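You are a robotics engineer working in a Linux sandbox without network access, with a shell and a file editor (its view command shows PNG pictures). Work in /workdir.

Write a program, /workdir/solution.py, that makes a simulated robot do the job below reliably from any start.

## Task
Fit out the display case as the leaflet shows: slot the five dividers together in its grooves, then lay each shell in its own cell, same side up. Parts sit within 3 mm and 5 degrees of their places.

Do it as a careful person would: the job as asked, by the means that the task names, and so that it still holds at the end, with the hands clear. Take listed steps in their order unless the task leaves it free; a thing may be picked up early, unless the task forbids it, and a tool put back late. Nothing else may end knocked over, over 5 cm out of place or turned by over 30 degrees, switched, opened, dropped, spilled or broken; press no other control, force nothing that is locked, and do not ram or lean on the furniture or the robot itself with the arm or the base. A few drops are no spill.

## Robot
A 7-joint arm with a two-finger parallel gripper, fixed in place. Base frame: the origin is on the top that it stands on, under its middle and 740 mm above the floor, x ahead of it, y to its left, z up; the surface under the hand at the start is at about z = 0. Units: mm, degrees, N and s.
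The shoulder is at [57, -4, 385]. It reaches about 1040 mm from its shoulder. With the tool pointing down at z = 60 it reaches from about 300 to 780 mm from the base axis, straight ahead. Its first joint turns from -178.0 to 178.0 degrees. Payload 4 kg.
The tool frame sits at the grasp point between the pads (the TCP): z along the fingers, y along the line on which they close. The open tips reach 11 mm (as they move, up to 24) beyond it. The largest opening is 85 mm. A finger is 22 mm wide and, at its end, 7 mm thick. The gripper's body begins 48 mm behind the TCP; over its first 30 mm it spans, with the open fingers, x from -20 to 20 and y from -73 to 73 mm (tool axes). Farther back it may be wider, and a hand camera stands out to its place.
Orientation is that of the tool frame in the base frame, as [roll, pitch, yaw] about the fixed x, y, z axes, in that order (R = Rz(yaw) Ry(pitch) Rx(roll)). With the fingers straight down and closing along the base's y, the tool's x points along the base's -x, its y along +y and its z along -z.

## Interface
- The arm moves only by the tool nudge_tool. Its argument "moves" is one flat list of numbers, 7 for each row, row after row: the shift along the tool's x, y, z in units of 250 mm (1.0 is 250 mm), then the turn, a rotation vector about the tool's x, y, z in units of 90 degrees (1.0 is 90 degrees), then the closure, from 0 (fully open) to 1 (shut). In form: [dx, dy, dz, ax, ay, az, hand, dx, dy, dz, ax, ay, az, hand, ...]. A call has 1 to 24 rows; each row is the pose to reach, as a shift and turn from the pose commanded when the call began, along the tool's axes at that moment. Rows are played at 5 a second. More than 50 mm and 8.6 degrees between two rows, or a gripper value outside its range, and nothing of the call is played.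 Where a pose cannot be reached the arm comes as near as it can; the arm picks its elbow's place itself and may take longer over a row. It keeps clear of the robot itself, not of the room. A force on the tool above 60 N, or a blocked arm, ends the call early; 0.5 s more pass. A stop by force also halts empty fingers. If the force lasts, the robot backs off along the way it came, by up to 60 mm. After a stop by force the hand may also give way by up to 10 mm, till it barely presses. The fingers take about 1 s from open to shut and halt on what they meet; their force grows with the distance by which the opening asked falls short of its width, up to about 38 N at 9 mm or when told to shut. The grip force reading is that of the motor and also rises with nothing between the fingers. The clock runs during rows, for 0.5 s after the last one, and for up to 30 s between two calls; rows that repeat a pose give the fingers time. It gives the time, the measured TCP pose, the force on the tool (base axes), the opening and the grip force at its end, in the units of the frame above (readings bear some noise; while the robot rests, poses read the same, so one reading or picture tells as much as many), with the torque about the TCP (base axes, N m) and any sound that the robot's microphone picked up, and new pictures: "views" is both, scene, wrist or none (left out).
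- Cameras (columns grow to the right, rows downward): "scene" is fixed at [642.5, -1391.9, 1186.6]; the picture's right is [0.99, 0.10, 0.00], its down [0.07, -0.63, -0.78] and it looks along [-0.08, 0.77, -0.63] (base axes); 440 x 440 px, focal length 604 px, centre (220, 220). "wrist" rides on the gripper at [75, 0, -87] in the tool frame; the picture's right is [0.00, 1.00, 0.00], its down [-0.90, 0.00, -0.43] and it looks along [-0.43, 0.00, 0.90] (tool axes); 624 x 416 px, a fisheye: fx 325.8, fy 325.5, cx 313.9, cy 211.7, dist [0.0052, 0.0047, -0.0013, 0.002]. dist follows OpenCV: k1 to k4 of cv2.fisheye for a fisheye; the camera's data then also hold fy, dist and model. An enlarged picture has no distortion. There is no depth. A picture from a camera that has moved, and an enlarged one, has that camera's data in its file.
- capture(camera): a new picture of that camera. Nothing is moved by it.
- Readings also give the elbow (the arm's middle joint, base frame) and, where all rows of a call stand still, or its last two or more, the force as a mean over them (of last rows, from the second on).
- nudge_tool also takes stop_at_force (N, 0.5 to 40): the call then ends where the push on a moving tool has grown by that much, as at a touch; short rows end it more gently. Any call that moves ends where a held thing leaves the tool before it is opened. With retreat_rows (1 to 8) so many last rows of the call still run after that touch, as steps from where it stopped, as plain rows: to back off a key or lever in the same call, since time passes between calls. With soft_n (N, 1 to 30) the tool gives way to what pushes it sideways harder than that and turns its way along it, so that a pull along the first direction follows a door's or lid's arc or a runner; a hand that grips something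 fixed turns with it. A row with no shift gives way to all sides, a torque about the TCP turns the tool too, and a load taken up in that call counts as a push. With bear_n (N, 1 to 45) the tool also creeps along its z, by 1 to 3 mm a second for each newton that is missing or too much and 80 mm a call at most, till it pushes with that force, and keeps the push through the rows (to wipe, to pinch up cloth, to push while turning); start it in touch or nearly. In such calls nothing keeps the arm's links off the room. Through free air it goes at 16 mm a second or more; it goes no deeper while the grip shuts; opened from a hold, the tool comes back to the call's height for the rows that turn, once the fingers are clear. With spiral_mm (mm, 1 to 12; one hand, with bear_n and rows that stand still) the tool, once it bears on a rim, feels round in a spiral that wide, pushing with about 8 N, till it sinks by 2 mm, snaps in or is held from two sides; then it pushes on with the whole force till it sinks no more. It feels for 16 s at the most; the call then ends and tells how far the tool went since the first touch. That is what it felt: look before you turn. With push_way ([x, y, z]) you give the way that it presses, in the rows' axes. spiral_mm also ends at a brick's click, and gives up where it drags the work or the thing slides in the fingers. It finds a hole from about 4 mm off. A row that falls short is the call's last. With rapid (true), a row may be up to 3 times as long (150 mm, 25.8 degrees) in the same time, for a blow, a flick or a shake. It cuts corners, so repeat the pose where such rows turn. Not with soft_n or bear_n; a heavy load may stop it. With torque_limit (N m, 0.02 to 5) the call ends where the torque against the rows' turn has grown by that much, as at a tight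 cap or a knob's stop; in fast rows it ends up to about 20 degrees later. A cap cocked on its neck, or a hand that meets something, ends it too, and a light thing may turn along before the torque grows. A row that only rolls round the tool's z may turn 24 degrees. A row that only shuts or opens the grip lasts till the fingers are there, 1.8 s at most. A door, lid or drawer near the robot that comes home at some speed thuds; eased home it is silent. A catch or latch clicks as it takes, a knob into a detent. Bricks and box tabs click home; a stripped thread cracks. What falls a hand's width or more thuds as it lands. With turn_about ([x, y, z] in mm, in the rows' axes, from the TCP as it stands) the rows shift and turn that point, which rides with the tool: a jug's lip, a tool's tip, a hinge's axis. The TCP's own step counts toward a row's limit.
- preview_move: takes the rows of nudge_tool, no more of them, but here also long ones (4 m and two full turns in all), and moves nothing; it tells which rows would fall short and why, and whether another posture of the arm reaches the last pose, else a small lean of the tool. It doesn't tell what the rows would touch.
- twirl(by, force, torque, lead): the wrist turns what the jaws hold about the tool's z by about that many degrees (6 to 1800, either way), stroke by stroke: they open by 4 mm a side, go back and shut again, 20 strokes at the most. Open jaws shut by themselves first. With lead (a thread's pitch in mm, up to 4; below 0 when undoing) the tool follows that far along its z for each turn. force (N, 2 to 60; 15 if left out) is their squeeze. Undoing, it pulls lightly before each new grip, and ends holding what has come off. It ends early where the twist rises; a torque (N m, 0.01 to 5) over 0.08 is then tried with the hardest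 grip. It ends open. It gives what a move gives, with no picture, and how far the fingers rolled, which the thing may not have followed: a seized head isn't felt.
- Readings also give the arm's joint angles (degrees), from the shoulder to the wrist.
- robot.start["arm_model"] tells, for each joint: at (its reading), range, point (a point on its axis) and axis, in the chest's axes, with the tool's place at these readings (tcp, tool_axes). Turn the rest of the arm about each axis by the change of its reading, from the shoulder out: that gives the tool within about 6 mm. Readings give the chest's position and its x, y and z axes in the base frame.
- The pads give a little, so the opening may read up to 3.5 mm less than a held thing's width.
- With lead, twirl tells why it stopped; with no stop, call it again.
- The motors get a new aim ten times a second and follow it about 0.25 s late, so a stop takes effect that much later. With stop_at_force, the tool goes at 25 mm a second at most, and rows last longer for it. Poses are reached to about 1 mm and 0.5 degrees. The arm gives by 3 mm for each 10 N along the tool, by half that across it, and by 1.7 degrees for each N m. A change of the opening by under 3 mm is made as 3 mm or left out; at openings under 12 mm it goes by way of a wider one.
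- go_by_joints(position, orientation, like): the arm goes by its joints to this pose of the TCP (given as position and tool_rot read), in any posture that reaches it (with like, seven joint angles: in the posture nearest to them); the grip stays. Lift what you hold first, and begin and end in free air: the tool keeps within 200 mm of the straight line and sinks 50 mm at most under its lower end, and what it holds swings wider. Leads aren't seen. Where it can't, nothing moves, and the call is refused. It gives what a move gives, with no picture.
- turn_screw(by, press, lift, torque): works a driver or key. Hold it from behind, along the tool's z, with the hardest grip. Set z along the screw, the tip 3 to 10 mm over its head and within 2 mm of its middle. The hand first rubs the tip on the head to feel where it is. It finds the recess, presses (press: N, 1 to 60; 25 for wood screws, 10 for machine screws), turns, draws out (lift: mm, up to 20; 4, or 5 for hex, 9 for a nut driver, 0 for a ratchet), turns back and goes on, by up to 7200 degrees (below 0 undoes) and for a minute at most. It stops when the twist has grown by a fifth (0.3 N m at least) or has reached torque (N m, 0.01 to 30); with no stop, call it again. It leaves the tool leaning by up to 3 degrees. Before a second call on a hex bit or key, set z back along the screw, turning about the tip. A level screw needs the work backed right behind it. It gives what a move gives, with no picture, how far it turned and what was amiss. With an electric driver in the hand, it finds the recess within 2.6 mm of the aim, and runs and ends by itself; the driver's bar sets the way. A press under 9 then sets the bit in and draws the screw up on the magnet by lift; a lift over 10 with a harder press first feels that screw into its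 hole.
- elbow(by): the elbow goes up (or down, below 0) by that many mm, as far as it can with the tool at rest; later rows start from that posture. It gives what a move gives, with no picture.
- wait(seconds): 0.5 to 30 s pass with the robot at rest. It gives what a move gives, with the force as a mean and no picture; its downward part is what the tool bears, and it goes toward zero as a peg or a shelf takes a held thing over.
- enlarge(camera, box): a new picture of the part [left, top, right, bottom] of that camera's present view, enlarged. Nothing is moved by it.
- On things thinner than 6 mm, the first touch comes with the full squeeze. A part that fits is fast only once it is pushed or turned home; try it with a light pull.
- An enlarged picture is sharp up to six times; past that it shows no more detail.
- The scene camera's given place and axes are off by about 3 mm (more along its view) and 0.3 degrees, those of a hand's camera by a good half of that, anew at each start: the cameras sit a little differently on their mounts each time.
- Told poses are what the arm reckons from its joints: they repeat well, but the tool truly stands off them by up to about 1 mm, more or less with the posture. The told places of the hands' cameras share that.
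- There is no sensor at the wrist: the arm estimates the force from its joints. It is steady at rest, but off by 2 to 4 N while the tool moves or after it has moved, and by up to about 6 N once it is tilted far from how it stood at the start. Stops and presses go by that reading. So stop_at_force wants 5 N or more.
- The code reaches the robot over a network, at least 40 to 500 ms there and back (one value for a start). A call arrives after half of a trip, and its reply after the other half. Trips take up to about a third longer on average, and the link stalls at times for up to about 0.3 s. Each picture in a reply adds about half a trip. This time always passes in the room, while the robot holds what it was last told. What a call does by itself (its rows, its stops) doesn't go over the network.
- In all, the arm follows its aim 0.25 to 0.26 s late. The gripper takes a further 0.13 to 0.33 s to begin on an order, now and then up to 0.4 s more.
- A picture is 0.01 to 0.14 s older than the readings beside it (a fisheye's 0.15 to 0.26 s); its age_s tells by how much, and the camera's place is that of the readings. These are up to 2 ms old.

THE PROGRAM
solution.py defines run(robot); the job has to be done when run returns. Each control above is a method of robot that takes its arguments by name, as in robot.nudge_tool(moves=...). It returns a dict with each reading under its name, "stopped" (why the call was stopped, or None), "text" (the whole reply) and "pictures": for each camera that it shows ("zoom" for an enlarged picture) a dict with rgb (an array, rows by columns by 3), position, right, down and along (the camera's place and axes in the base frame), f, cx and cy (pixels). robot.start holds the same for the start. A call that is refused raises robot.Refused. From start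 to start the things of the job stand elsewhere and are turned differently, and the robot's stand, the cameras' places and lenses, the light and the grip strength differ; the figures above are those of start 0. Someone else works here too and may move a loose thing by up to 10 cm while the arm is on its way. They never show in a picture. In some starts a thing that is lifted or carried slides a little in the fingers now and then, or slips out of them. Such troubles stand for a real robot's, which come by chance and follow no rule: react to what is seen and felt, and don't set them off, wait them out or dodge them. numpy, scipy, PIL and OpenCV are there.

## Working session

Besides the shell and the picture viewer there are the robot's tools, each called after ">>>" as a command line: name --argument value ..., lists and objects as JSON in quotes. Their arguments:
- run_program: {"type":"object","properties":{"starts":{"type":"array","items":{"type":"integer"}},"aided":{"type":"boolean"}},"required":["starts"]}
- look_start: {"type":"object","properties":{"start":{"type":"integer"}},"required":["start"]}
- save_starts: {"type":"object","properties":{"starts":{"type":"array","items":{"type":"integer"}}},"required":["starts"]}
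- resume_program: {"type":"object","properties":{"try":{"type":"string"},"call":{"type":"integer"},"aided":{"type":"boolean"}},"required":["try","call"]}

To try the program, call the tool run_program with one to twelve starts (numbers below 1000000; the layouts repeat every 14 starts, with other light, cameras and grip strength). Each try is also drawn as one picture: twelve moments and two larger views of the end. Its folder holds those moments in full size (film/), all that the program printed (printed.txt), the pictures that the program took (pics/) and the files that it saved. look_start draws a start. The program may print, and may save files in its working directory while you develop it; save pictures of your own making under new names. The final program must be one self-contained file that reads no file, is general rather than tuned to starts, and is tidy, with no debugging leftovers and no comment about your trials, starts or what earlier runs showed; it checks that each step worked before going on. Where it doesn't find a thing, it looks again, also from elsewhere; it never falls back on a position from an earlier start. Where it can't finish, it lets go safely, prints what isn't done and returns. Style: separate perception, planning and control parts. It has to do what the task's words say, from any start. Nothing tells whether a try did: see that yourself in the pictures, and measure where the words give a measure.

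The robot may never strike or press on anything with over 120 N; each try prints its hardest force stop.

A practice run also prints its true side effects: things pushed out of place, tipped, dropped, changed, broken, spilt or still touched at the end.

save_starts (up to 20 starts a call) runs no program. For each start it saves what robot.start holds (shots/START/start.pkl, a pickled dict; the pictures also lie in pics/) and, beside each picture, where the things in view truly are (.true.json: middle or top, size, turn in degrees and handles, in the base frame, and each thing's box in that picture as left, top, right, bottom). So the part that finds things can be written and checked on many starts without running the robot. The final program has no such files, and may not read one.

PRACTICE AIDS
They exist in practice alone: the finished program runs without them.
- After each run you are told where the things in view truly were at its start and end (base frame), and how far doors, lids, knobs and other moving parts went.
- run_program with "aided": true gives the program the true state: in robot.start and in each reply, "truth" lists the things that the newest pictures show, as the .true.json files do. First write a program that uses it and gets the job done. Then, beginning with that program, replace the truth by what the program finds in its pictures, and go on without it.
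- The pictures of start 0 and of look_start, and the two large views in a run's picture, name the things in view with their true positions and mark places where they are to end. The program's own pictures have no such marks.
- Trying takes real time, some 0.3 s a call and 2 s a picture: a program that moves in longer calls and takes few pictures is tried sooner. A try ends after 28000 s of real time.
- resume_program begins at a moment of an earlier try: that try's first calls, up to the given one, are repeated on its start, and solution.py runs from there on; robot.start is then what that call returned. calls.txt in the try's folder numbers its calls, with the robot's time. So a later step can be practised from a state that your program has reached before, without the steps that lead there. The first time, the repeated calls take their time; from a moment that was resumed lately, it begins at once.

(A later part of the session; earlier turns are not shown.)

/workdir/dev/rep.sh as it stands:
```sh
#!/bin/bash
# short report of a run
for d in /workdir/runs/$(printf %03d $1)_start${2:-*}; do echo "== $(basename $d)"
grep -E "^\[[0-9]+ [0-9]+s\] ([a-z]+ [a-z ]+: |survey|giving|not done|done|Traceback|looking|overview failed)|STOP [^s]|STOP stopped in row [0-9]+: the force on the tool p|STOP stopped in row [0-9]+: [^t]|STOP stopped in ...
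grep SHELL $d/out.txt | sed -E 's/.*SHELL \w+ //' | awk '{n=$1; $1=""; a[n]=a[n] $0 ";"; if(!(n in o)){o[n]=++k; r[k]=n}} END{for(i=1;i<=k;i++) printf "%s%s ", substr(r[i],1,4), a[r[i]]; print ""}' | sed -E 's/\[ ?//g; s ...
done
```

>>> run_program --starts '[584,585,586,587]' --aided true

```text
start 584: the program ran to its end; ended at 1194 s after 912 calls; force stops 0; side effects: none; picture: runs/045_start584/film.png
truly, at the start (base frame, mm): display case middle [478.0, -77.0, 20.0], turned -41.0 degrees; long divider middle [217.0, 135.0, 19.0], turned -47.0 degrees; long divider middle [276.0, 190.0, 19.0], turned -47.0 degrees; short divider middle [188.0, 108.0, 19.0], turned -47.0 degrees; short divider middle [246.0, 163.0, 19.0], turned -47.0 degrees; short divider middle [305.0, 217.0, 19.0], turned -47.0 degrees; scallop shell middle [697.0, -236.0, 16.0], turned 29.0 degrees; cockle shell middle [655.0, -369.0, 19.0], turned 44.0 degrees; mussel shell middle [696.0, -147.0, 16.0], turned 53.0 degrees; clam shell middle [654.0, -280.0, 16.0], turned 68.0 degrees; whelk shell middle [786.0, -238.0, 18.0], turned 27.0 degrees; snail shell middle [564.0, -279.0, 19.0], turned 20.0 degrees; turret shell middle [699.0, -325.0, 16.0], turned 55.0 degrees; periwinkle shell middle [741.0, -193.0, 18.0], turned 40.0 degrees; urchin shell middle [608.0, -235.0, 18.0], turned 31.0 degrees; tiger cowrie shell middle [743.0, -282.0, 18.0], turned 66.0 degrees
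truly, at the end (base frame, mm): display case middle [477.0, -77.0, 20.0], turned -41.0 degrees; long divider middle [467.0, -88.0, 19.0], turned -41.0 degrees; long divider middle [507.0, -43.0, 19.0], turned -41.0 degrees; short divider middle [533.0, -105.0, 19.0], turned 48.0 degrees; short divider middle [487.0, -65.0, 19.0], turned 49.0 degrees; short divider middle [441.0, -25.0, 19.0], turned 49.0 degrees; scallop shell middle [458.0, 40.0, 16.0], turned 17.0 degrees; cockle shell middle [505.0, -1.0, 19.0], turned 19.0 degrees; mussel shell middle [550.0, -41.0, 16.0], turned 19.0 degrees; clam shell middle [595.0, -80.0, 16.0], turned 17.0 degrees; whelk shell middle [418.0, -5.0, 18.0], turned 18.0 degrees; snail shell middle [464.0, -47.0, 19.0], turned 18.0 degrees; turret shell middle [512.0, -87.0, 14.0], turned 19.0 degrees; periwinkle shell middle [556.0, -127.0, 18.0], turned 18.0 degrees; urchin shell middle [377.0, -51.0, 18.0], turned 19.0 degrees; tiger cowrie shell middle [424.0, -92.0, 18.0], turned 18.0 degrees
[911 1191s] SHELL teal turban [ 0. -0.] 0.8
[912 1194s] done

start 585: the program ran to its end; ended at 733 s after 615 calls; force stops 0; side effects: none; picture: runs/045_start585/film.png
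truly, at the start (base frame, mm): display case middle [467.0, -87.0, 20.0], turned -42.0 degrees; long divider middle [213.0, 154.0, 19.0], turned -40.0 degrees; long divider middle [264.0, 215.0, 19.0], turned -40.0 degrees; short divider middle [188.0, 123.0, 19.0], turned -40.0 degrees; short divider middle [239.0, 184.0, 19.0], turned -40.0 degrees; short divider middle [290.0, 246.0, 19.0], turned -40.0 degrees; scallop shell middle [697.0, -236.0, 16.0], turned 29.0 degrees; cockle shell middle [655.0, -369.0, 19.0], turned 44.0 degrees; mussel shell middle [696.0, -147.0, 16.0], turned 53.0 degrees; clam shell middle [654.0, -280.0, 16.0], turned 68.0 degrees; whelk shell middle [786.0, -238.0, 18.0], turned 27.0 degrees; snail shell middle [564.0, -279.0, 19.0], turned 20.0 degrees; turret shell middle [699.0, -325.0, 16.0], turned 55.0 degrees; periwinkle shell middle [741.0, -193.0, 18.0], turned 40.0 degrees; urchin shell middle [608.0, -235.0, 18.0], turned 31.0 degrees; tiger cowrie shell middle [743.0, -282.0, 18.0], turned 66.0 degrees
truly, at the end (base frame, mm): display case middle [467.0, -87.0, 20.0], turned -42.0 degrees; long divider middle [456.0, -98.0, 19.0], turned -42.0 degrees; long divider middle [498.0, -52.0, 19.0], turned -42.0 degrees; short divider middle [188.0, 123.0, 19.0], turned -40.0 degrees; short divider middle [477.0, -75.0, 19.0], turned 48.0 degrees; short divider middle [432.0, -34.0, 19.0], turned 48.0 degrees; scallop shell middle [697.0, -236.0, 16.0], turned 29.0 degrees; cockle shell middle [655.0, -369.0, 19.0], turned 44.0 degrees; mussel shell middle [696.0, -147.0, 16.0], turned 53.0 degrees; clam shell middle [654.0, -280.0, 16.0], turned 68.0 degrees; whelk shell middle [786.0, -238.0, 18.0], turned 27.0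 degrees; snail shell middle [564.0, -279.0, 19.0], turned 20.0 degrees; turret shell middle [699.0, -325.0, 16.0], turned 55.0 degrees; periwinkle shell middle [741.0, -193.0, 18.0], turned 40.0 degrees; urchin shell middle [608.0, -235.0, 18.0], turned 31.0 degrees; tiger cowrie shell middle [743.0, -282.0, 18.0], turned 66.0 degrees
[614 731s] middle short divider: it is nowhere to be seen
[615 733s] not done: middle short divider, right short divider, red scallop, white cockle, blue mussel, yellow clam, orange whelk, violet snail, cream turret, black periwinkle, green urchin, tiger cowrie, pink conch, teal turban

start 586: the program ran to its end; ended at 1053 s after 857 calls; force stops 0; side effects: none; picture: runs/045_start586/film.png
truly, at the start (base frame, mm): display case middle [472.0, -81.0, 20.0], turned -44.0 degrees; long divider middle [228.0, 103.0, 19.0], turned -48.0 degrees; long divider middle [288.0, 157.0, 19.0], turned -48.0 degrees; short divider middle [198.0, 77.0, 19.0], turned -48.0 degrees; short divider middle [258.0, 130.0, 19.0], turned -48.0 degrees; short divider middle [317.0, 184.0, 19.0], turned -48.0 degrees; scallop shell middle [697.0, -236.0, 16.0], turned 29.0 degrees; cockle shell middle [655.0, -369.0, 19.0], turned 44.0 degrees; mussel shell middle [696.0, -147.0, 16.0], turned 53.0 degrees; clam shell middle [654.0, -280.0, 16.0], turned 68.0 degrees; whelk shell middle [786.0, -238.0, 18.0], turned 27.0 degrees; snail shell middle [564.0, -279.0, 19.0], turned 20.0 degrees; turret shell middle [699.0, -325.0, 16.0], turned 55.0 degrees; periwinkle shell middle [741.0, -193.0, 18.0], turned 40.0 degrees; urchin shell middle [608.0, -235.0, 18.0], turned 31.0 degrees; tiger cowrie shell middle [743.0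, -282.0, 18.0], turned 66.0 degrees
truly, at the end (base frame, mm): display case middle [472.0, -81.0, 20.0], turned -44.0 degrees; long divider middle [462.0, -91.0, 19.0], turned -44.0 degrees; long divider middle [504.0, -48.0, 19.0], turned -44.0 degrees; short divider middle [526.0, -112.0, 19.0], turned 46.0 degrees; short divider middle [483.0, -69.0, 19.0], turned 46.0 degrees; short divider middle [438.0, -27.0, 19.0], turned 46.0 degrees; scallop shell middle [459.0, 38.0, 16.0], turned 15.0 degrees; cockle shell middle [503.0, -5.0, 19.0], turned 16.0 degrees; mussel shell middle [546.0, -46.0, 16.0], turned 16.0 degrees; clam shell middle [592.0, -90.0, 16.0], turned 15.0 degrees; whelk shell middle [418.0, -7.0, 18.0], turned 15.0 degrees; snail shell middle [460.0, -49.0, 19.0], turned 15.0 degrees; turret shell middle [505.0, -91.0, 16.0], turned 16.0 degrees; periwinkle shell middle [569.0, -199.0, 9.0], turned -61.0 degrees; urchin shell middle [375.0, -50.0, 18.0], turned 15.0 degrees; tiger cowrie shell middle [419.0, -93.0, 18.0], turned 16.0 degrees
[856 1049s] SHELL teal turban [0.1 0.5] 0.4
[857 1053s] not done: black periwinkle

start 587: the program ran to its end; ended at 1675 s after 1088 calls; force stops 0; side effects: none; picture: runs/045_start587/film.png
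truly, at the start (base frame, mm): display case middle [370.0, 280.0, 20.0], turned -2.0 degrees; long divider middle [75.0, 257.0, 19.0], turned -1.0 degrees; long divider middle [76.0, 336.0, 19.0], turned -1.0 degrees; short divider middle [74.0, 217.0, 19.0], turned -1.0 degrees; short divider middle [75.0, 296.0, 19.0], turned -1.0 degrees; short divider middle [77.0, 376.0, 19.0], turned -1.0 degrees; scallop shell middle [660.0, 326.0, 16.0], turned 74.0 degrees; cockle shell middle [724.0, 202.0, 19.0], turned 89.0 degrees; mussel shell middle [596.0, 388.0, 16.0], turned 98.0 degrees; clam shell middle [660.0, 264.0, 16.0], turned 113.0 degrees; whelk shell middle [724.0, 388.0, 18.0], turned 72.0 degrees; snail shell middle [596.0, 202.0, 19.0], turned 65.0 degrees; turret shell middle [724.0, 264.0, 16.0], turned 100.0 degrees; periwinkle shell middle [660.0, 388.0, 18.0], turned 85.0 degrees; urchin shell middle [596.0, 264.0, 18.0], turned 76.0 degrees; tiger cowrie shell middle [724.0, 326.0, 18.0], turned 111.0 degrees
truly, at the end (base frame, mm): display case middle [370.0, 280.0, 20.0], turned -2.0 degrees; long divider middle [370.0, 266.0, 19.0], turned -2.0 degrees; long divider middle [372.0, 326.0, 19.0], turned -2.0 degrees; short divider middle [432.0, 294.0, 19.0], turned 88.0 degrees; short divider middle [371.0, 296.0, 19.0], turned 88.0 degrees; short divider middle [310.0, 298.0, 19.0], turned 88.0 degrees; scallop shell middle [282.0, 360.0, 16.0], turned 58.0 degrees; cockle shell middle [342.0, 358.0, 19.0], turned 58.0 degrees; mussel shell middle [404.0, 356.0, 16.0], turned 58.0 degrees; clam shell middle [466.0, 354.0, 16.0], turned 58.0 degrees; whelk shell middle [280.0, 298.0, 18.0], turned 58.0 degrees; snail shell middle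 [341.0, 297.0, 19.0], turned 58.0 degrees; turret shell middle [402.0, 295.0, 14.0], turned 60.0 degrees; periwinkle shell middle [463.0, 293.0, 18.0], turned 59.0 degrees; urchin shell middle [276.0, 238.0, 18.0], turned 58.0 degrees; tiger cowrie shell middle [339.0, 236.0, 18.0], turned 57.0 degrees
[1087 1670s] SHELL teal turban [-0.2  1.4] -0.5
[1088 1675s] not done: cream turret
```

```bash
cd /workdir/dev; N=20 ./rep.sh 45 | grep -v "^scal" | grep -v parked; for s in 584 586 587; do echo == $s; grep -E "DROP|SIDE|TRUE|side " ../runs/045_start$s/out.txt | cut -c1-110 | head -40; done
```

```text
== 045_start584
[308 435s] red scallop: the arm stopped on its way
[325 454s] red scallop: no grip is in reach
[500 690s] cream turret: the arm stopped on its way
[517 708s] cream turret: no grip is in reach
[534 722s] cream turret: no grip is in reach
[568 757s]   STOP stopped in row 2: the held thing left the tool; the commanded pose is now the measured one [ 635.4 -257.5   38.2] [ 634.1 -257.6   36.5] [-25.1  81.1  1
[568 757s] cream turret: the fingers missed it
[584 778s] cream turret: no grip is in reach
[912 1194s] done
== 045_start585
[139 182s] left short divider: it hasn't stayed in its grooves
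[159 206s] left short divider: it is nowhere to be seen
[223 286s] middle short divider: it hasn't stayed in its grooves
[243 310s] middle short divider: it is nowhere to be seen
[262 332s] middle short divider: it is nowhere to be seen
[281 353s] middle short divider: it is nowhere to be seen
[300 374s] middle short divider: it is nowhere to be seen
[319 396s] middle short divider: it is nowhere to be seen
[347 423s] middle short divider: it is nowhere to be seen
[376 467s] middle short divider: it is nowhere to be seen
[395 488s] middle short divider: it is nowhere to be seen
[414 509s] middle short divider: it is nowhere to be seen
[433 530s] middle short divider: it is nowhere to be seen
[452 551s] middle short divider: it is nowhere to be seen
[471 572s] middle short divider: it is nowhere to be seen
[490 594s] middle short divider: it is nowhere to be seen
[509 614s] middle short divider: it is nowhere to be seen
[538 651s] middle short divider: it is nowhere to be seen
[557 671s] middle short divider: it is nowhere to be seen

== 045_start586
[366 514s] yellow clam: the arm stopped on its way
[498 694s] black periwinkle: the arm stopped on its way
[526 718s] black periwinkle: no grip is in reach
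[543 731s] black periwinkle: no grip is in reach
[560 745s] black periwinkle: no grip is in reach
[577 759s] black periwinkle: no grip is in reach
[594 772s] black periwinkle: no grip is in reach
[747 963s] black periwinkle: no grip is in reach
[764 978s] black periwinkle: no grip is in reach
[781 991s] black periwinkle: no grip is in reach
[798 1005s] black periwinkle: no grip is in reach
[815 1018s] black periwinkle: no grip is in reach
[832 1032s] black periwinkle: no grip is in reach
[857 1053s] not done: black periwinkle
== 045_start587
[383 624s] yellow clam: the arm stopped on its way
[507 826s] cream turret: the arm stopped on its way
[541 873s]   STOP stopped in row 3: the held thing left the tool; the commanded pose is now the measured one [526.6 270.5  28.4] [526.2 270.7  28.7] [ 74.   68.9  41.1 10
[541 873s] cream turret: the fingers missed it
[625 1052s] cream turret: it is nowhere to be seen
[645 1079s] cream turret: no grip is in reach
[684 1131s] cream turret: no grip is in reach
[864 1406s] cream turret: no grip is in reach
[903 1452s] cream turret: no grip is in reach
[942 1501s] cream turret: no grip is in reach
[981 1548s] cream turret: no grip is in reach
[1020 1596s] cream turret: no grip is in reach
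[1059 1643s] cream turret: no grip is in reach
[1088 1675s] not done: cream turret
== 584
[308 435s] DROP red scallop row 0 of 10 [ 617.2 -143.2   79.3]
[324 452s] SIDE red scallop 599.6474499238252 -127.22730015584814 16.0 False
[324 452s] TRUE 0
[352 477s]    side red scallop [0.89 0.97] 1.0
[352 477s] SIDE red scallop 682.1844347659546 -211.03238482497903 16.0 True
[352 477s] TRUE 0
[500 690s] DROP cream turret row 1 of 8 [ 587.4 -187.5   82.1]
[516 706s] SIDE cream turret 566.891798954162 -163.229622055962 16.5 False
[516 706s] TRUE 117
[533 720s] SIDE cream turret 550.7622446071332 -164.72109896604948 16.5 False
[533 720s] TRUE 117
[561 744s]    side cream turret [0.71 0.8 ] 0.77
[561 744s] SIDE cream turret 632.3539992992778 -248.5378066870254 16.5 True
[561 744s] TRUE 117
== 586
[366 514s] DROP yellow clam row 0 of 8 [ 626.  -198.    79.6]
[393 540s]    side yellow clam [0.86 0.83] 1.0
[393 540s] SIDE yellow clam 642.5683845045861 -269.5182349479922 16.5 True
[393 540s] TRUE 0
[498 694s] DROP black periwinkle row 2 of 6 [ 546.5 -134.8   80.3]
[525 716s] SIDE black periwinkle 567.5215739719283 -198.5468093554835 10.0 False
[525 716s] TRUE 75
[542 730s]    side black periwinkle [0.14 0.11] 0.68
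[542 730s] SIDE black periwinkle 568.0764261978388 -198.15670497110557 10.0 False
[542 730s] TRUE 75
[559 743s]    side black periwinkle [0.14 0.09] 0.77
[559 743s] SIDE black periwinkle 567.4218980274194 -198.90767155437374 10.0 False
[559 743s] TRUE 75
[576 757s]    side black periwinkle [0.13 0.09] 0.77
[576 757s] SIDE black periwinkle 567.5092613856704 -198.7200241619611 10.0 False
[576 757s] TRUE 75
[593 771s] SIDE black periwinkle 567.6526097295923 -198.54792860323698 10.0 False
[593 771s] TRUE 75
[746 961s]    side black periwinkle [0.18 0.12] 0.69
[746 961s] SIDE black periwinkle 567.8130170502009 -198.8777320904985 10.0 False
[746 961s] TRUE 75
[763 976s]    side black periwinkle [0.16 0.11] 0.72
[763 976s] SIDE black periwinkle 567.558745696839 -198.72039043550677 10.0 False
[763 976s] TRUE 75
[780 990s]    side black periwinkle [0.17 0.11] 0.69
[780 990s] SIDE black periwinkle 567.7864088797713 -198.84260356792836 10.0 False
[780 990s] TRUE 75
[797 1004s] SIDE black periwinkle 567.5895024569179 -198.67266809870682 10.0 False
[797 1004s] TRUE 75
[814 1017s] SIDE black periwinkle 567.639205554431 -198.44289271520034 10.0 False
[814 1017s] TRUE 75
[831 1030s] SIDE black periwinkle 567.7335299500683 -198.31199574428166 10.0 False
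[831 1030s] TRUE 75
== 587
[383 624s] DROP yellow clam row 1 of 8 [548.8 313.8  80. ]
[410 654s]    side yellow clam [0.95 0.92] 1.0
[410 654s] SIDE yellow clam 600.1067033360488 299.46823523510045 16.5 True
[410 654s] TRUE 0
[507 826s] DROP cream turret row 3 of 9 [479.7 284.4  81.4]
[534 858s]    side cream turret [0.52 0.55] 0.76
[534 858s] SIDE cream turret 536.0389217536881 267.79872774353566 8.5 True
[534 858s] TRUE 88
[644 1076s] SIDE cream turret 496.744568501529 337.7529115529229 16.5 False
[644 1076s] TRUE 88
[683 1128s] SIDE cream turret 497.39677177896124 349.66270037921845 16.5 False
[683 1128s] TRUE 88
[863 1402s] SIDE cream turret 472.64689498787016 249.3070560259979 16.5 False
[863 1402s] TRUE 88
[902 1450s] SIDE cream turret 497.3920507337155 351.28125613391285 16.5 False
[902 1450s] TRUE 88
[941 1498s] SIDE cream turret 497.4951390932948 352.7952960867381 16.5 False
[941 1498s] TRUE 88
[980 1546s] SIDE cream turret 497.39736071120365 349.1207014298607 16.5 False
[980 1546s] TRUE 88
[1019 1593s] SIDE cream turret 497.206716393867 350.6739443494192 16.5 False
[1019 1593s] TRUE 88
[1058 1641s] SIDE cream turret 497.3648049852441 348.1159491165911 16.5 False
[1058 1641s] TRUE 88
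```

```bash
cd /workdir/dev; cat ../src/70_dividers.py
```

```text
# ---------------------------------------------------------------------------------------------
# Control: dividers
# ---------------------------------------------------------------------------------------------

DIVIDER_OPENING = 17.0


class DividerFitter:
    """Brings one divider from the rack into its grooves.

    It is in the hand (`hold` is its frame there), astray (about `lost_at`), on the table (`stood`) or in the rack.
    `blocked` holds the grips to which the arm did not get through. `top_known` is False while its notches are unseen.
    """

    def __init__(self, bench, divider):
        self.bench, self.arm, self.divider = bench, bench.arm, divider
        self.hold = self.lost_at = self.stood = None
        self.blocked, self.top_known = set(), True

    def fit(self):
        for _ in range(20):
            try:
                if self._holding():
                    self._put_down()
                elif self.lost_at is not None:
                    self._find()
                elif self._take():
                    self._insert()
            except Failure as failure:
                print(f"{self.divider.name}: {failure}")
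            if self.divider in self.bench.seated:
                return True
        return False

    def _holding(self):
        if self.hold is not None and not self.arm.is_holding:
            self._lose((self.arm.pose * self.hold).at)
        return self.hold is not None

    def _lose(self, point):
        self.hold, self.lost_at = None, point
        self.bench.racked.discard(self.divider)

    def _grip(self, frame):
        self.arm.open_to(0.0)
        self.hold, self.lost_at = squared_in_jaws(self.arm.pose.inverse() * frame), None
        self.blocked.clear()
        self.bench.racked.discard(self.divider)

    def _let_go(self, gap):
        """Opens the jaws and rises. Until it is seen or known to stand, the divider counts as astray."""
        self._lose((self.arm.pose * self.hold).at)
        self.arm.open_to(self.arm.opening + 2 * gap)
        self.arm.travel([self.arm.aim.raised(ABOVE_ALL)], 20.0)

    def _lift(self, way):
        self.arm.travel(way[2:3], 10.0)
        self.arm.travel(way[1::-1], 25.0)
        if not self._holding():
            raise Failure("the fingers missed it")

    def _seat(self):
        return self.bench.case * self.divider.seat

    def _place(self):
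        return self.stood or self.bench.rack * self.divider.slot

    def _way_down(self, frame, grip):
        return way_down(divider_grip(frame, *grip), frame, self.divider.length, DRAW if grip[0] >= 70.0 else 0.0)

    def _choose_grip(self):
        grips, place = FITTING_GRIPS[self.divider.length] + FETCHING_GRIPS, self._place()
        for grip in sorted(grips, key=lambda g: (g in self.blocked, not is_comfortable(divider_grip(place, *g)))):
            if self.arm.can_reach(self._way_down(place, grip)):
                return grip
        raise Failure("it is out of reach")

    def _take(self):
        """Lifts the divider from where it stands; True if the grip will do for fitting it."""
        arm, bench, length = self.arm, self.bench, self.divider.length
        bench.go_to_hub(self._place().yaw)
        arm.open_to(DIVIDER_OPENING)
        grip = self._choose_grip()
        print('DIVIDER', self.divider.name, grip, sidestep(self._place(), length).round())  #D
        arm.travel(self._way_down(self._place(), grip)[:1])
        view = arm.look()
        if not (self.stood or bench.refit_rack(view)):
            bench.go_to_hub(bench.rack.yaw)
            bench.overview()
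            raise Failure("the rack is not where it was")
        frame, support = fit_divider(view, self._place(), length, 2.0)
        way = self._way_down(frame, grip)
        if support > 0.5:
            if not arm.venture(way[1:3]):
                self.blocked.add(grip)
                raise Failure("the arm can't get down to it")
            frame, support = fit_divider(arm.look(), frame, length, 1.5)
        print('   seen', (self._place().inverse() * frame).at.round(1), round(support, 2), arm.joints)  #D
        way = self._way_down(frame, grip)
        if support > 0.5 and arm.line(way[2]) and arm.lower_to(way[3], 2.0):
            self._grip(frame)
            self._lift(way)
            return grip in FITTING_GRIPS[length]
        if arm.cramped:
            self.blocked.add(grip)
        else:
            self._lose(frame.at)
        if arm.aim.at[2] < way[1].at[2]:
            arm.travel(way[2::-1], 25.0)
        raise Failure("the arm can't get down to it" if arm.cramped else "it doesn't stand where it did")

    def _find(self):
        """Looks for the divider and takes it, unless it has fallen into its own grooves or its own clips."""
        bench, length = self.bench, self.divider.length
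        bench.go_to_hub(bench.case.yaw - 90.0)
        self.arm.open_to(FULL_OPENING)
        frame, certain = bench.find_stray(self.divider, self.lost_at)
        self.top_known = certain or frame.at[2] < FLOOR
        print('STRAY', (frame * MIDDLE).at.round(1), round(frame.yaw, 1), frame.axes[2].round(2))  #D
        slot = bench.rack * self.divider.slot
        slot = slot * Pose([slot.local(frame.at)[0], 0.0, 0.0])
        if is_in_grooves(frame, self._seat(), length, DIVIDER_HEIGHT if length == SHORT else ENTERED):
            bench.seated.add(self.divider)
        elif is_in_grooves(frame, slot, length, 5.0):
            self.stood, self.lost_at = slot, None
        else:
            self.lost_at = frame.at
            self._fetch_stray(frame)

    def _fetch_stray(self, frame):
        arm, bench, length = self.arm, self.bench, self.divider.length
        bench.go_to_hub(bench.case.yaw - 90.0)
        grips = list(islice(stray_grips(frame, length, bench.leaflet, bench.obstacles()), 120))
        for draw, (hand, opening) in product((0.0, DRAW), grips):
            way = way_down(hand, frame, length, draw)
            if arm.can_reach(way):
                break
        else:
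            return self._drag_clear(frame)
        print('   stray grip', frame.local(hand.at).round(), round(opening, 1))  #D
        arm.open_to(opening)
        if not arm.venture(way[:3]):
            raise Failure("the arm can't get down to it")
        if not arm.touch_down(hand, 8.0):
            arm.travel(way[2::-1], 25.0)
            raise Failure("the fingers met something on their way down")
        self._grip(frame)
        print('   stray gripped', arm.opening, arm.force, (arm.pose.at - hand.at).round(1))  #D
        self._lift(way)

    def _drag_clear(self, frame):
        """Draws the divider away from what it lies against, under the shut fingertips."""
        arm, bench, length = self.arm, self.bench, self.divider.length
        shift = DRAG * free_side(frame, length, bench.obstacles())
        for hand in islice(pressing_hands(frame, length, shift, bench.leaflet, bench.obstacles()), 40):
            way = way_down(hand, frame, length, 0.0)
            if arm.can_reach(way + [hand.shifted(shift)]):
                break
        else:
            raise Failure("the fingers can't get at it")
        arm.open_to(0.0)
        arm.travel(way[:3])
        arm.lower_to(hand.raised(-8.0), 0.0, stride=4.0)
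        print('   drag', frame.local(hand.at).round(), shift.round(), (arm.pose.at - hand.at).round(1), arm.force)  #D
        if abs(arm.pose.at[2] - hand.at[2]) < 7.0:
            arm.line(arm.aim.raised(-3.0))
            arm.line(arm.aim.shifted(shift), 5.0, stop_at_force=25.0)
            self.lost_at = frame.at + shift
        arm.travel([arm.aim.raised(ABOVE_CLIPS)], 10.0)

    def _put_down(self):
        """Puts the held divider where it can be taken with a better grip."""
        by_faces = abs(self.hold.axes[1, 1]) > 0.5
        if by_faces != (self.arm.opening < 2 * DIVIDER_THICKNESS) or not self.top_known:
            self._lay_flat()
        elif by_faces:
            self._stand_on_table()
        else:
            self._turn_upright()

    def _carry_to(self, hands):
        """Brings the hand to the easiest of these poses, and lowers the held divider till it rests."""
        arm = self.arm
        hand = min(hands, key=lambda each: (not is_comfortable(each), abs(wrap(each.heading - arm.aim.heading))))
        arm.rise_to(CLEAR_HEIGHT + 10.0)
        arm.raise_elbow()
        way = [hand.raised(CLEAR_HEIGHT + 10.0 - hand.at[2])]
        if arm.cramped or abs(wrap(hand.heading - arm.aim.heading)) > 40.0 or not arm.can_reach(way + [hand]):
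            self.bench.go_to_hub(hand.heading, TURNING_HEIGHT)
            way.insert(0, hand.raised(TURNING_HEIGHT - hand.at[2]))
        arm.travel(way)
        if not self.bench.case_has_stayed():
            raise Failure("the case is not where it was")
        arm.travel([hand.raised(15.0)])
        if not arm.touch_down(hand.raised(-6.0), 18.0, 0.0):
            raise Failure("it met something on its way down")
        print('   rested', (arm.pose.at - hand.at).round(1), arm.force)  #D

    def _stand_on_table(self):
        place = self.bench.case * REGRIP_PLACE
        self._carry_to(level_hands(place, self.hold))
        self._let_go(6.0)
        self.stood, self.lost_at = place, None

    def _lay_flat(self):
        """Let go slanting, a divider comes to lie flat on the table however it is held, and shows its notches."""
        places = [rolled(self.bench.case * REGRIP_PLACE, roll) for roll in (35.0, 125.0)]
        self._carry_to([hand for place in places for hand in level_hands(place, self.hold)])
        self._let_go(15.0)

    def _turn_upright(self):
        """Lays the flat divider on the front panel and takes it again from the front, by its faces."""
        arm, bench, length = self.arm, self.bench, self.divider.length
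        for end, heading in product((1, -1), (0.0, 180.0)):
            frame = on_panel(bench.case, length, end)
            hand, slanted = side_grip(frame, length, heading)
            way = [Pose.hand(hand.at + 100.0 * UP, hand.heading), hand * Pose([0.0, 0.0, -50.0])]
            if arm.can_reach(way + [hand]):
                break
        else:
            raise Failure("the front panel is out of reach")
        print('   panel', end, heading)  #D
        self._carry_to(level_hands(frame, self.hold))
        self._let_go(5.0)
        arm.open_to(32.0)
        arm.travel(way)
        if not arm.feel_to(hand):
            arm.travel(way[::-1])
            raise Failure("the fingers met something at the front panel")
        self._grip(slanted)
        print('   side gripped', arm.opening, arm.force, arm.joints)  #D
        arm.travel([hand.raised(30.0)], 10.0)
        arm.travel(way[:1])

    def _measure(self, doubt):
        """Measures the case and the held divider in one picture; False if the case has been moved."""
        view, length = self.arm.look(), self.divider.length
        if not self.bench.refit_case(view, doubt, held=True):
            return False
        frame, support = fit_divider(view, self.arm.pose * self.hold, length, 0.5, ANY_CHANGE_OF_TONE)
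        offset = end_offset(view, frame, length, 20.0)
        print('   held', ((self.arm.pose * self.hold).inverse() * frame).at.round(2), round(support, 2), offset)  #D
        if support < 0.6 or (offset is None and doubt < 1.0):
            raise Failure("it has shifted in the fingers")
        self.hold = self.arm.pose.inverse() * frame * Pose([offset or 0.0, 0.0, 0.0])
        return True

    def _hand_above_seat(self, height):
        return self._seat().raised(height) * self.hold.inverse()

    def _insert(self):
        arm, bench, divider = self.arm, self.bench, self.divider
        level = Pose.flat(*bench.case.at[:2], self._place().yaw, DIVIDER_TOP + ABOVE_ALL) * self.hold.inverse()
        arm.travel([level, self._hand_above_seat(ABOVE_ALL)])
        for _ in range(3):
            if self._measure(2.0) and self._line_up():
                break
            bench.overview()
            arm.travel([self._hand_above_seat(ABOVE_ALL)])
        else:
            raise Failure("the case keeps moving")
        hand = arm.aim.raised(-divider.hover)
        if not self._enter_grooves(hand):
            print('   ROCK')  #D
            arm.follow(stirring(hand.raised(ENTERED), 6.0), stop_at_force=20.0)
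        if not self._press_home(hand) and divider.length == LONG:
            arm.line(hand.raised(divider.hover + 10.0), 8.0)
            raise Failure("it didn't go into its grooves")
        self._let_go(5.0)
        frame, support = fit_divider(arm.look(), self._seat(), divider.length, 1.0)
        print('   seated', round(support, 2), misalignment(frame, self._seat(), divider.length).round(2))  #D
        if support < 0.5 or not is_in_grooves(frame, self._seat(), divider.length, ENTERED):
            raise Failure("it hasn't stayed in its grooves")
        bench.seated.add(divider)

    def _enter_grooves(self, hand):
        """Lowers it a little way into its grooves. An end that stays on a wall tips it in the fingers."""
        arm = self.arm
        arrived = arm.lower_to(hand.raised(ENTERED), 2.5, 10.0, 4.0)
        arm.follow([arm.aim])
        offset = end_offset(arm.look(), arm.pose * self.hold, self.divider.length, 20.0)
        print('   entered', arrived, offset, (self._seat().inverse() * arm.pose * self.hold).at.round(1), arm.force)  #D
        return arrived and offset is not None and abs(offset) < 0.6

    def _press_home(self, hand):
        """False if it stays proud. The crossings grip a short divider, so lifting it would pull out the long ones."""
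        arm = self.arm
        force = 20.0 if self.divider.length == SHORT else 10.0
        overshoot = 2.0 + 0.3 * force
        arm.lower_to(hand.raised(-overshoot), overshoot + 1.5, force, 4.0)
        height = self._seat().local((arm.pose * self.hold).at)[2]
        print('   DOWN', round(height, 1), misalignment(arm.pose * self.hold, self._seat(), self.divider.length).round(2), arm.force, arm.joints)  #D
        return height < 2.0

    def _square_up(self):
        """Stands a short divider across the long ones and takes it anew, for it may have sunk in the fingers."""
        arm, place = self.arm, self._seat() * SQUARING_PLACE
        hand = place * self.hold.inverse()
        arm.travel([hand.raised(15.0)])
        if not arm.touch_down(hand.raised(-3.0), 15.0, 0.0):
            raise Failure("it met something above the case")
        print('   squared', (arm.pose.at - hand.at).round(1))  #D
        arm.open_to(DIVIDER_OPENING)
        arm.travel([hand])
        self._grip(place)
        arm.travel([hand.raised(4.0)])

    def _line_up(self):
        """Brings the divider just above its grooves and in line with them; False if the case has been moved."""
        arm, hover = self.arm, self.divider.hover
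        if self.divider.length == SHORT:
            self._square_up()
        else:
            arm.travel([self._hand_above_seat(hover + 15.0)])
        if not arm.lower_to(self._hand_above_seat(hover), 1.0):
            raise Failure("it met something above the case")
        for _ in range(6):
            self._settle()
            if not self._measure(0.8):
                return False
            along, across, ends = misalignment(arm.pose * self.hold, self._seat(), self.divider.length)
            print('   error', round(along, 2), round(across, 2), round(ends, 2))  #D
            if along < 0.45 and across + ends < 0.4:
                break
        if along > 1.5 or across + ends > 1.5:
            raise Failure("it won't line up with its grooves")
        return True

    def _settle(self):
        """The joints come to rest a little off their aim, so step away and back until they rest well."""
        arm, seat = self.arm, self._seat()
        wanted = goal = self._hand_above_seat(self.divider.hover)
        for step in range(10):
            along, across, ends = misalignment(arm.pose * self.hold, seat, self.divider.length)
            if along < 0.35 and across + ends < 0.3:
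                return
            if step > 0:
                goal = goal.shifted(0.3 * (wanted.at - arm.pose.at) * [1, 1, 0])
            if step > 0 and ends > 0.2:
                goal = goal.swung(0.3 * wrap(wanted.heading - arm.pose.heading), goal.at)
            size = (1.4 + 0.15 * step) * (-1) ** step
            away = goal.swung(size, goal.at) if ends > 0.2 else goal.shifted(seat.axes @ [size, 0.8 * size, 0.0])
            if not arm.follow([away, goal, goal]):
                raise Failure("the arm stopped above the case")


def press_crossings(bench):
    """Presses every crossing flush; False if one stays proud."""
    arm = bench.arm
    for force in (15.0, 25.0, 40.0, 40.0):
        try:
            bench.go_to_hub(bench.case.yaw - 90.0)
            if not bench.refit_case(arm.look(), 2.0):
                bench.overview()
            heights = [press(arm, bench.case, crossing, force) for crossing in CROSSINGS]
            if max(heights) < 1.5:
                return True
            for crossing, height in zip(CROSSINGS, heights):
                if height > 9.0:
                    ease_in(arm, bench.case, crossing, height)
        except Failure as failure:
            print(f"pressing the crossings: {failure}")
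    return False


def press(arm, case, crossing, force):
    """Presses on a crossing with shut fingertips; gives the height by which it stays proud."""
    hand = fingertips_at(case.world(crossing), case.yaw - 90.0, 0.0, 0.0)
    if arm.closure < 1.0:
        arm.open_to(0.0)
    arm.travel([hand.raised(DIVIDER_HEIGHT + 3.0)])
    arm.lower_to(hand.raised(-2.0 - 0.3 * force), 3.5 + 0.3 * force, force, 3.0)
    print('   pressed', (arm.pose.at - hand.at).round(1), arm.force)  #D
    height = arm.pose.at[2] - hand.at[2]
    arm.travel([hand.raised(DIVIDER_HEIGHT + 3.0)])
    return height


def ease_in(arm, case, crossing, height):
    """Takes a short divider near an end that rests on the wall, and stirs that end into its groove."""
    near_end = case.world(crossing * [1, 2, 1]) + (height - DIVIDER_HEIGHT / 2) * UP
    hand = fingertips_at(near_end, case.yaw - 90.0, 0.0, DIVIDER_THICKNESS)
    arm.open_to(DIVIDER_OPENING)
    arm.travel([hand.raised(35.0)])
    if arm.lower_to(hand, 2.0):
        arm.open_to(0.0)
        arm.follow(stirring(hand.raised(-1.0), 3.0), stop_at_force=20.0)
        print('   eased', (arm.pose.at - hand.at).round(1), arm.force)  #D
        arm.open_to(DIVIDER_OPENING)
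    arm.travel([hand.raised(35.0)])
```

```bash
cd /workdir/dev; awk -F'[][ ]' '$2>=108 && $2<=262' ../runs/045_start585/out.txt | cut -c1-190; ls ../runs/045_start585 ../runs/045_start585/film; ls -la ../runs/045_start585/log.pkl; ls ../runs/045_start585/pics | head -70 | tr '\n' ' '
```

```text
[112 149s]    case [-0.67 -0.42] -0.04 0.76
[112 149s]    held [ 0.   -0.04  0.  ] 1.0 -0.34999999999972004
[114 153s]   STOP stopped in row 5: the force on the tool changed by as much as was asked; the commanded pose now lies on the ro [433.9 -14.3  63. ] [433.5 -14.2  60.1] [ 43.4  67.5  63.  11
[115 154s]    squared [ 0.3 -0.1 -0.1]
[125 166s]    case [0.26 0.32] -0.02 0.68
[125 166s]    held [-0.    0.11  0.  ] 0.94 0.15000000000028707
[125 166s]    error 0.49 0.38 0.17
[131 172s]    case [ 0.03 -0.04] 0.03 0.66
[131 172s]    held [0.   0.06 0.  ] 0.94 -0.049999999999715786
[131 172s]    error 0.06 0.03 0.31
[134 175s]    entered True 0.15000000000028707 [ 0.8 -0.  12.9] [-0.3  0.7  4.6]
[135 176s]   STOP stopped in row 5: the force on the tool changed by as much as was asked; the commanded pose now lies on the ro [432.6 -33.6  49.9] [432.6 -34.2  33. ] [ 40.1  68.6  61.3 11
[136 178s]    DOWN -1.7 [0.7  0.34 0.47] [-2.9  1.6 17.1] [ 39.6  69.7  60.1 113.8 -66.8  51.4 -75. ]
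[139 182s]    seated 0.46 [0.   0.65 0.68]
[139 182s] left short divider: it hasn't stayed in its grooves
[147 194s]    rack [-4.51  1.3 ] 0.57 0.75
[147 194s] overview 0.78 0.75 (477.0, -74.0, -42.0) (239.0, 187.0, -39.4) (676.0, -256.0, -45.0) (-226.0, 196.0, -0.3)
[150 198s]    bar [432. -33.  28.] None
[153 201s]    bar [239. 187.   0.] None
[156 204s]    bar [477. -74.   0.] None
[159 206s]    bar [ 353. -211.   22.] None
[159 206s] left short divider: it is nowhere to be seen
[166 214s]    rack [-6.35  1.6 ] 0.47 0.77
[166 214s] overview 0.78 0.77 (478.0, -75.0, -42.1) (240.0, 187.0, -39.5) (677.0, -257.0, -45.0) (-226.0, 196.0, -0.3)
[169 218s]    bar [432. -33.  28.] None
[172 221s]    bar [240. 187.   0.] None
[175 224s]    bar [478. -75.   0.] (array([434., -31.,  15.]), 48)
[184 229s]    stray [-2.6 -1.2  1.1  0.  -2.2 -0.7] [3.5, 0.8, 3.5] 13500
[184 229s] STRAY [432.8 -33.6  16.1] 48.0 [ 0.04 -0.01  1.  ]
[189 237s] DIVIDER middle short divider (-5.0, 12.0) [0. 0. 0.]
[191 239s]    rack [ 2.13 -1.29] -0.11 0.64
[193 241s]    seen [ 0.  -0.7  0. ] 0.99 [ 19.8  46.2 -16.  139.4 -15.5  -0.5 124.4]
[201 258s]    case [ 0.1 -0.9] -0.05 0.9
[201 258s]    held [0.   0.12 0.  ] 0.94 None
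[203 262s]   STOP stopped in row 5: the force on the tool changed by as much as was asked; the commanded pose now lies on the ro [479.2 -54.8  66.5] [479.  -55.6  60.7] [ 36.4  69.4  64.2 10
[204 262s]    squared [0.  0.8 2.8]
[216 277s]    case [-0.01  0.12] -0.1 0.84
[216 277s]    held [0.   0.31 0.  ] 0.97 -0.24999999999971861
[216 277s]    error 0.36 0.31 0.06
[219 279s]    entered True -0.049999999999715786 [-0.1  0.5 12.9] [-1.1 -2.1  4.6]
[220 281s]    DOWN -0.1 [0.34 0.13 0.1 ] [-2.9  2.  19.9] [ 33.   71.8  61.9 104.8 -63.9  55.4 -75.7]
[223 286s]    seated 0.45 [0.   0.52 0.36]
[223 286s] middle short divider: it hasn't stayed in its grooves
[231 297s]    rack [-6.25  1.49] 0.37 0.76
[231 297s] overview 0.76 0.79 (478.0, -75.0, -42.2) (241.0, 187.0, -39.6) (677.0, -256.0, -45.0) (-226.0, 196.0, -0.3)
[234 301s]    bar [477. -75.  30.] None
[237 304s]    bar [241. 187.   0.] None
[240 308s]    bar [478. -75.   0.] None
[243 310s]    bar [ 353. -212.   22.] None
[243 310s] middle short divider: it is nowhere to be seen
[250 318s]    rack [-4.53  1.76] 0.42 0.75
[250 318s] overview 0.76 0.77 (478.0, -74.0, -42.2) (240.0, 189.0, -39.6) (676.0, -254.0, -45.0) (-226.0, 196.0, -0.3)
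[253 322s]    bar [477. -75.  30.] None
[256 325s]    bar [240. 189.   0.] None
[259 329s]    bar [478. -74.   0.] None
[262 332s]    bar [ 353. -211.   22.] None
[262 332s] middle short divider: it is nowhere to be seen
../runs/045_start585:
calls.txt
film
film.png
log.pkl
out.txt
pics
printed.txt
solution.py

../runs/045_start585/film:
00_0s.png
01_42s.png
02_66s.png
03_100s.png
04_126s.png
05_180s.png
06_226s.png
07_318s.png
08_393s.png
09_542s.png
10_635s.png
11_733s.png
-rw-r--r-- 1 agent agent 120064731 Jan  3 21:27 ../runs/045_start585/log.pkl
000_scene.json 000_scene.png 000_wrist.json 000_wrist.png 003_scene.json 003_scene.png 008_wrist.json 008_wrist.png 012_wrist.json 012_wrist.png 014_wrist.json 014_wrist.png 017_wrist.json 017_wrist.png 019_wrist.json 019_wrist.png 028_wrist.json 028_wrist.png 030_wrist.json 030_wrist.png 039_wrist.json 039_wrist.png 046_wrist.json 046_wrist.png 049_wrist.json 049_wrist.png 054_wrist.json 054_wrist.png 062_wrist.json 062_wrist.png 064_wrist.json 064_wrist.png 075_wrist.json 075_wrist.png 090_wrist.json 090_wrist.png 092_wrist.json 092_wrist.png 100_wrist.json 100_wrist.png 105_wrist.json 105_wrist.png 108_wrist.json 108_wrist.png 113_wrist.json 113_wrist.png 121_wrist.json 121_wrist.png 123_wrist.json 123_wrist.png 133_wrist.json 133_wrist.png 148_wrist.json 148_wrist.png 155_wrist.json 155_wrist.png 158_wrist.json 158_wrist.png 164_wrist.json 164_wrist.png 173_wrist.json 173_wrist.png 176_wrist.json 176_wrist.png 179_wrist.json 179_wrist.png 183_wrist.json 183_wrist.png 186_wrist.json 186_wrist.png 
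```

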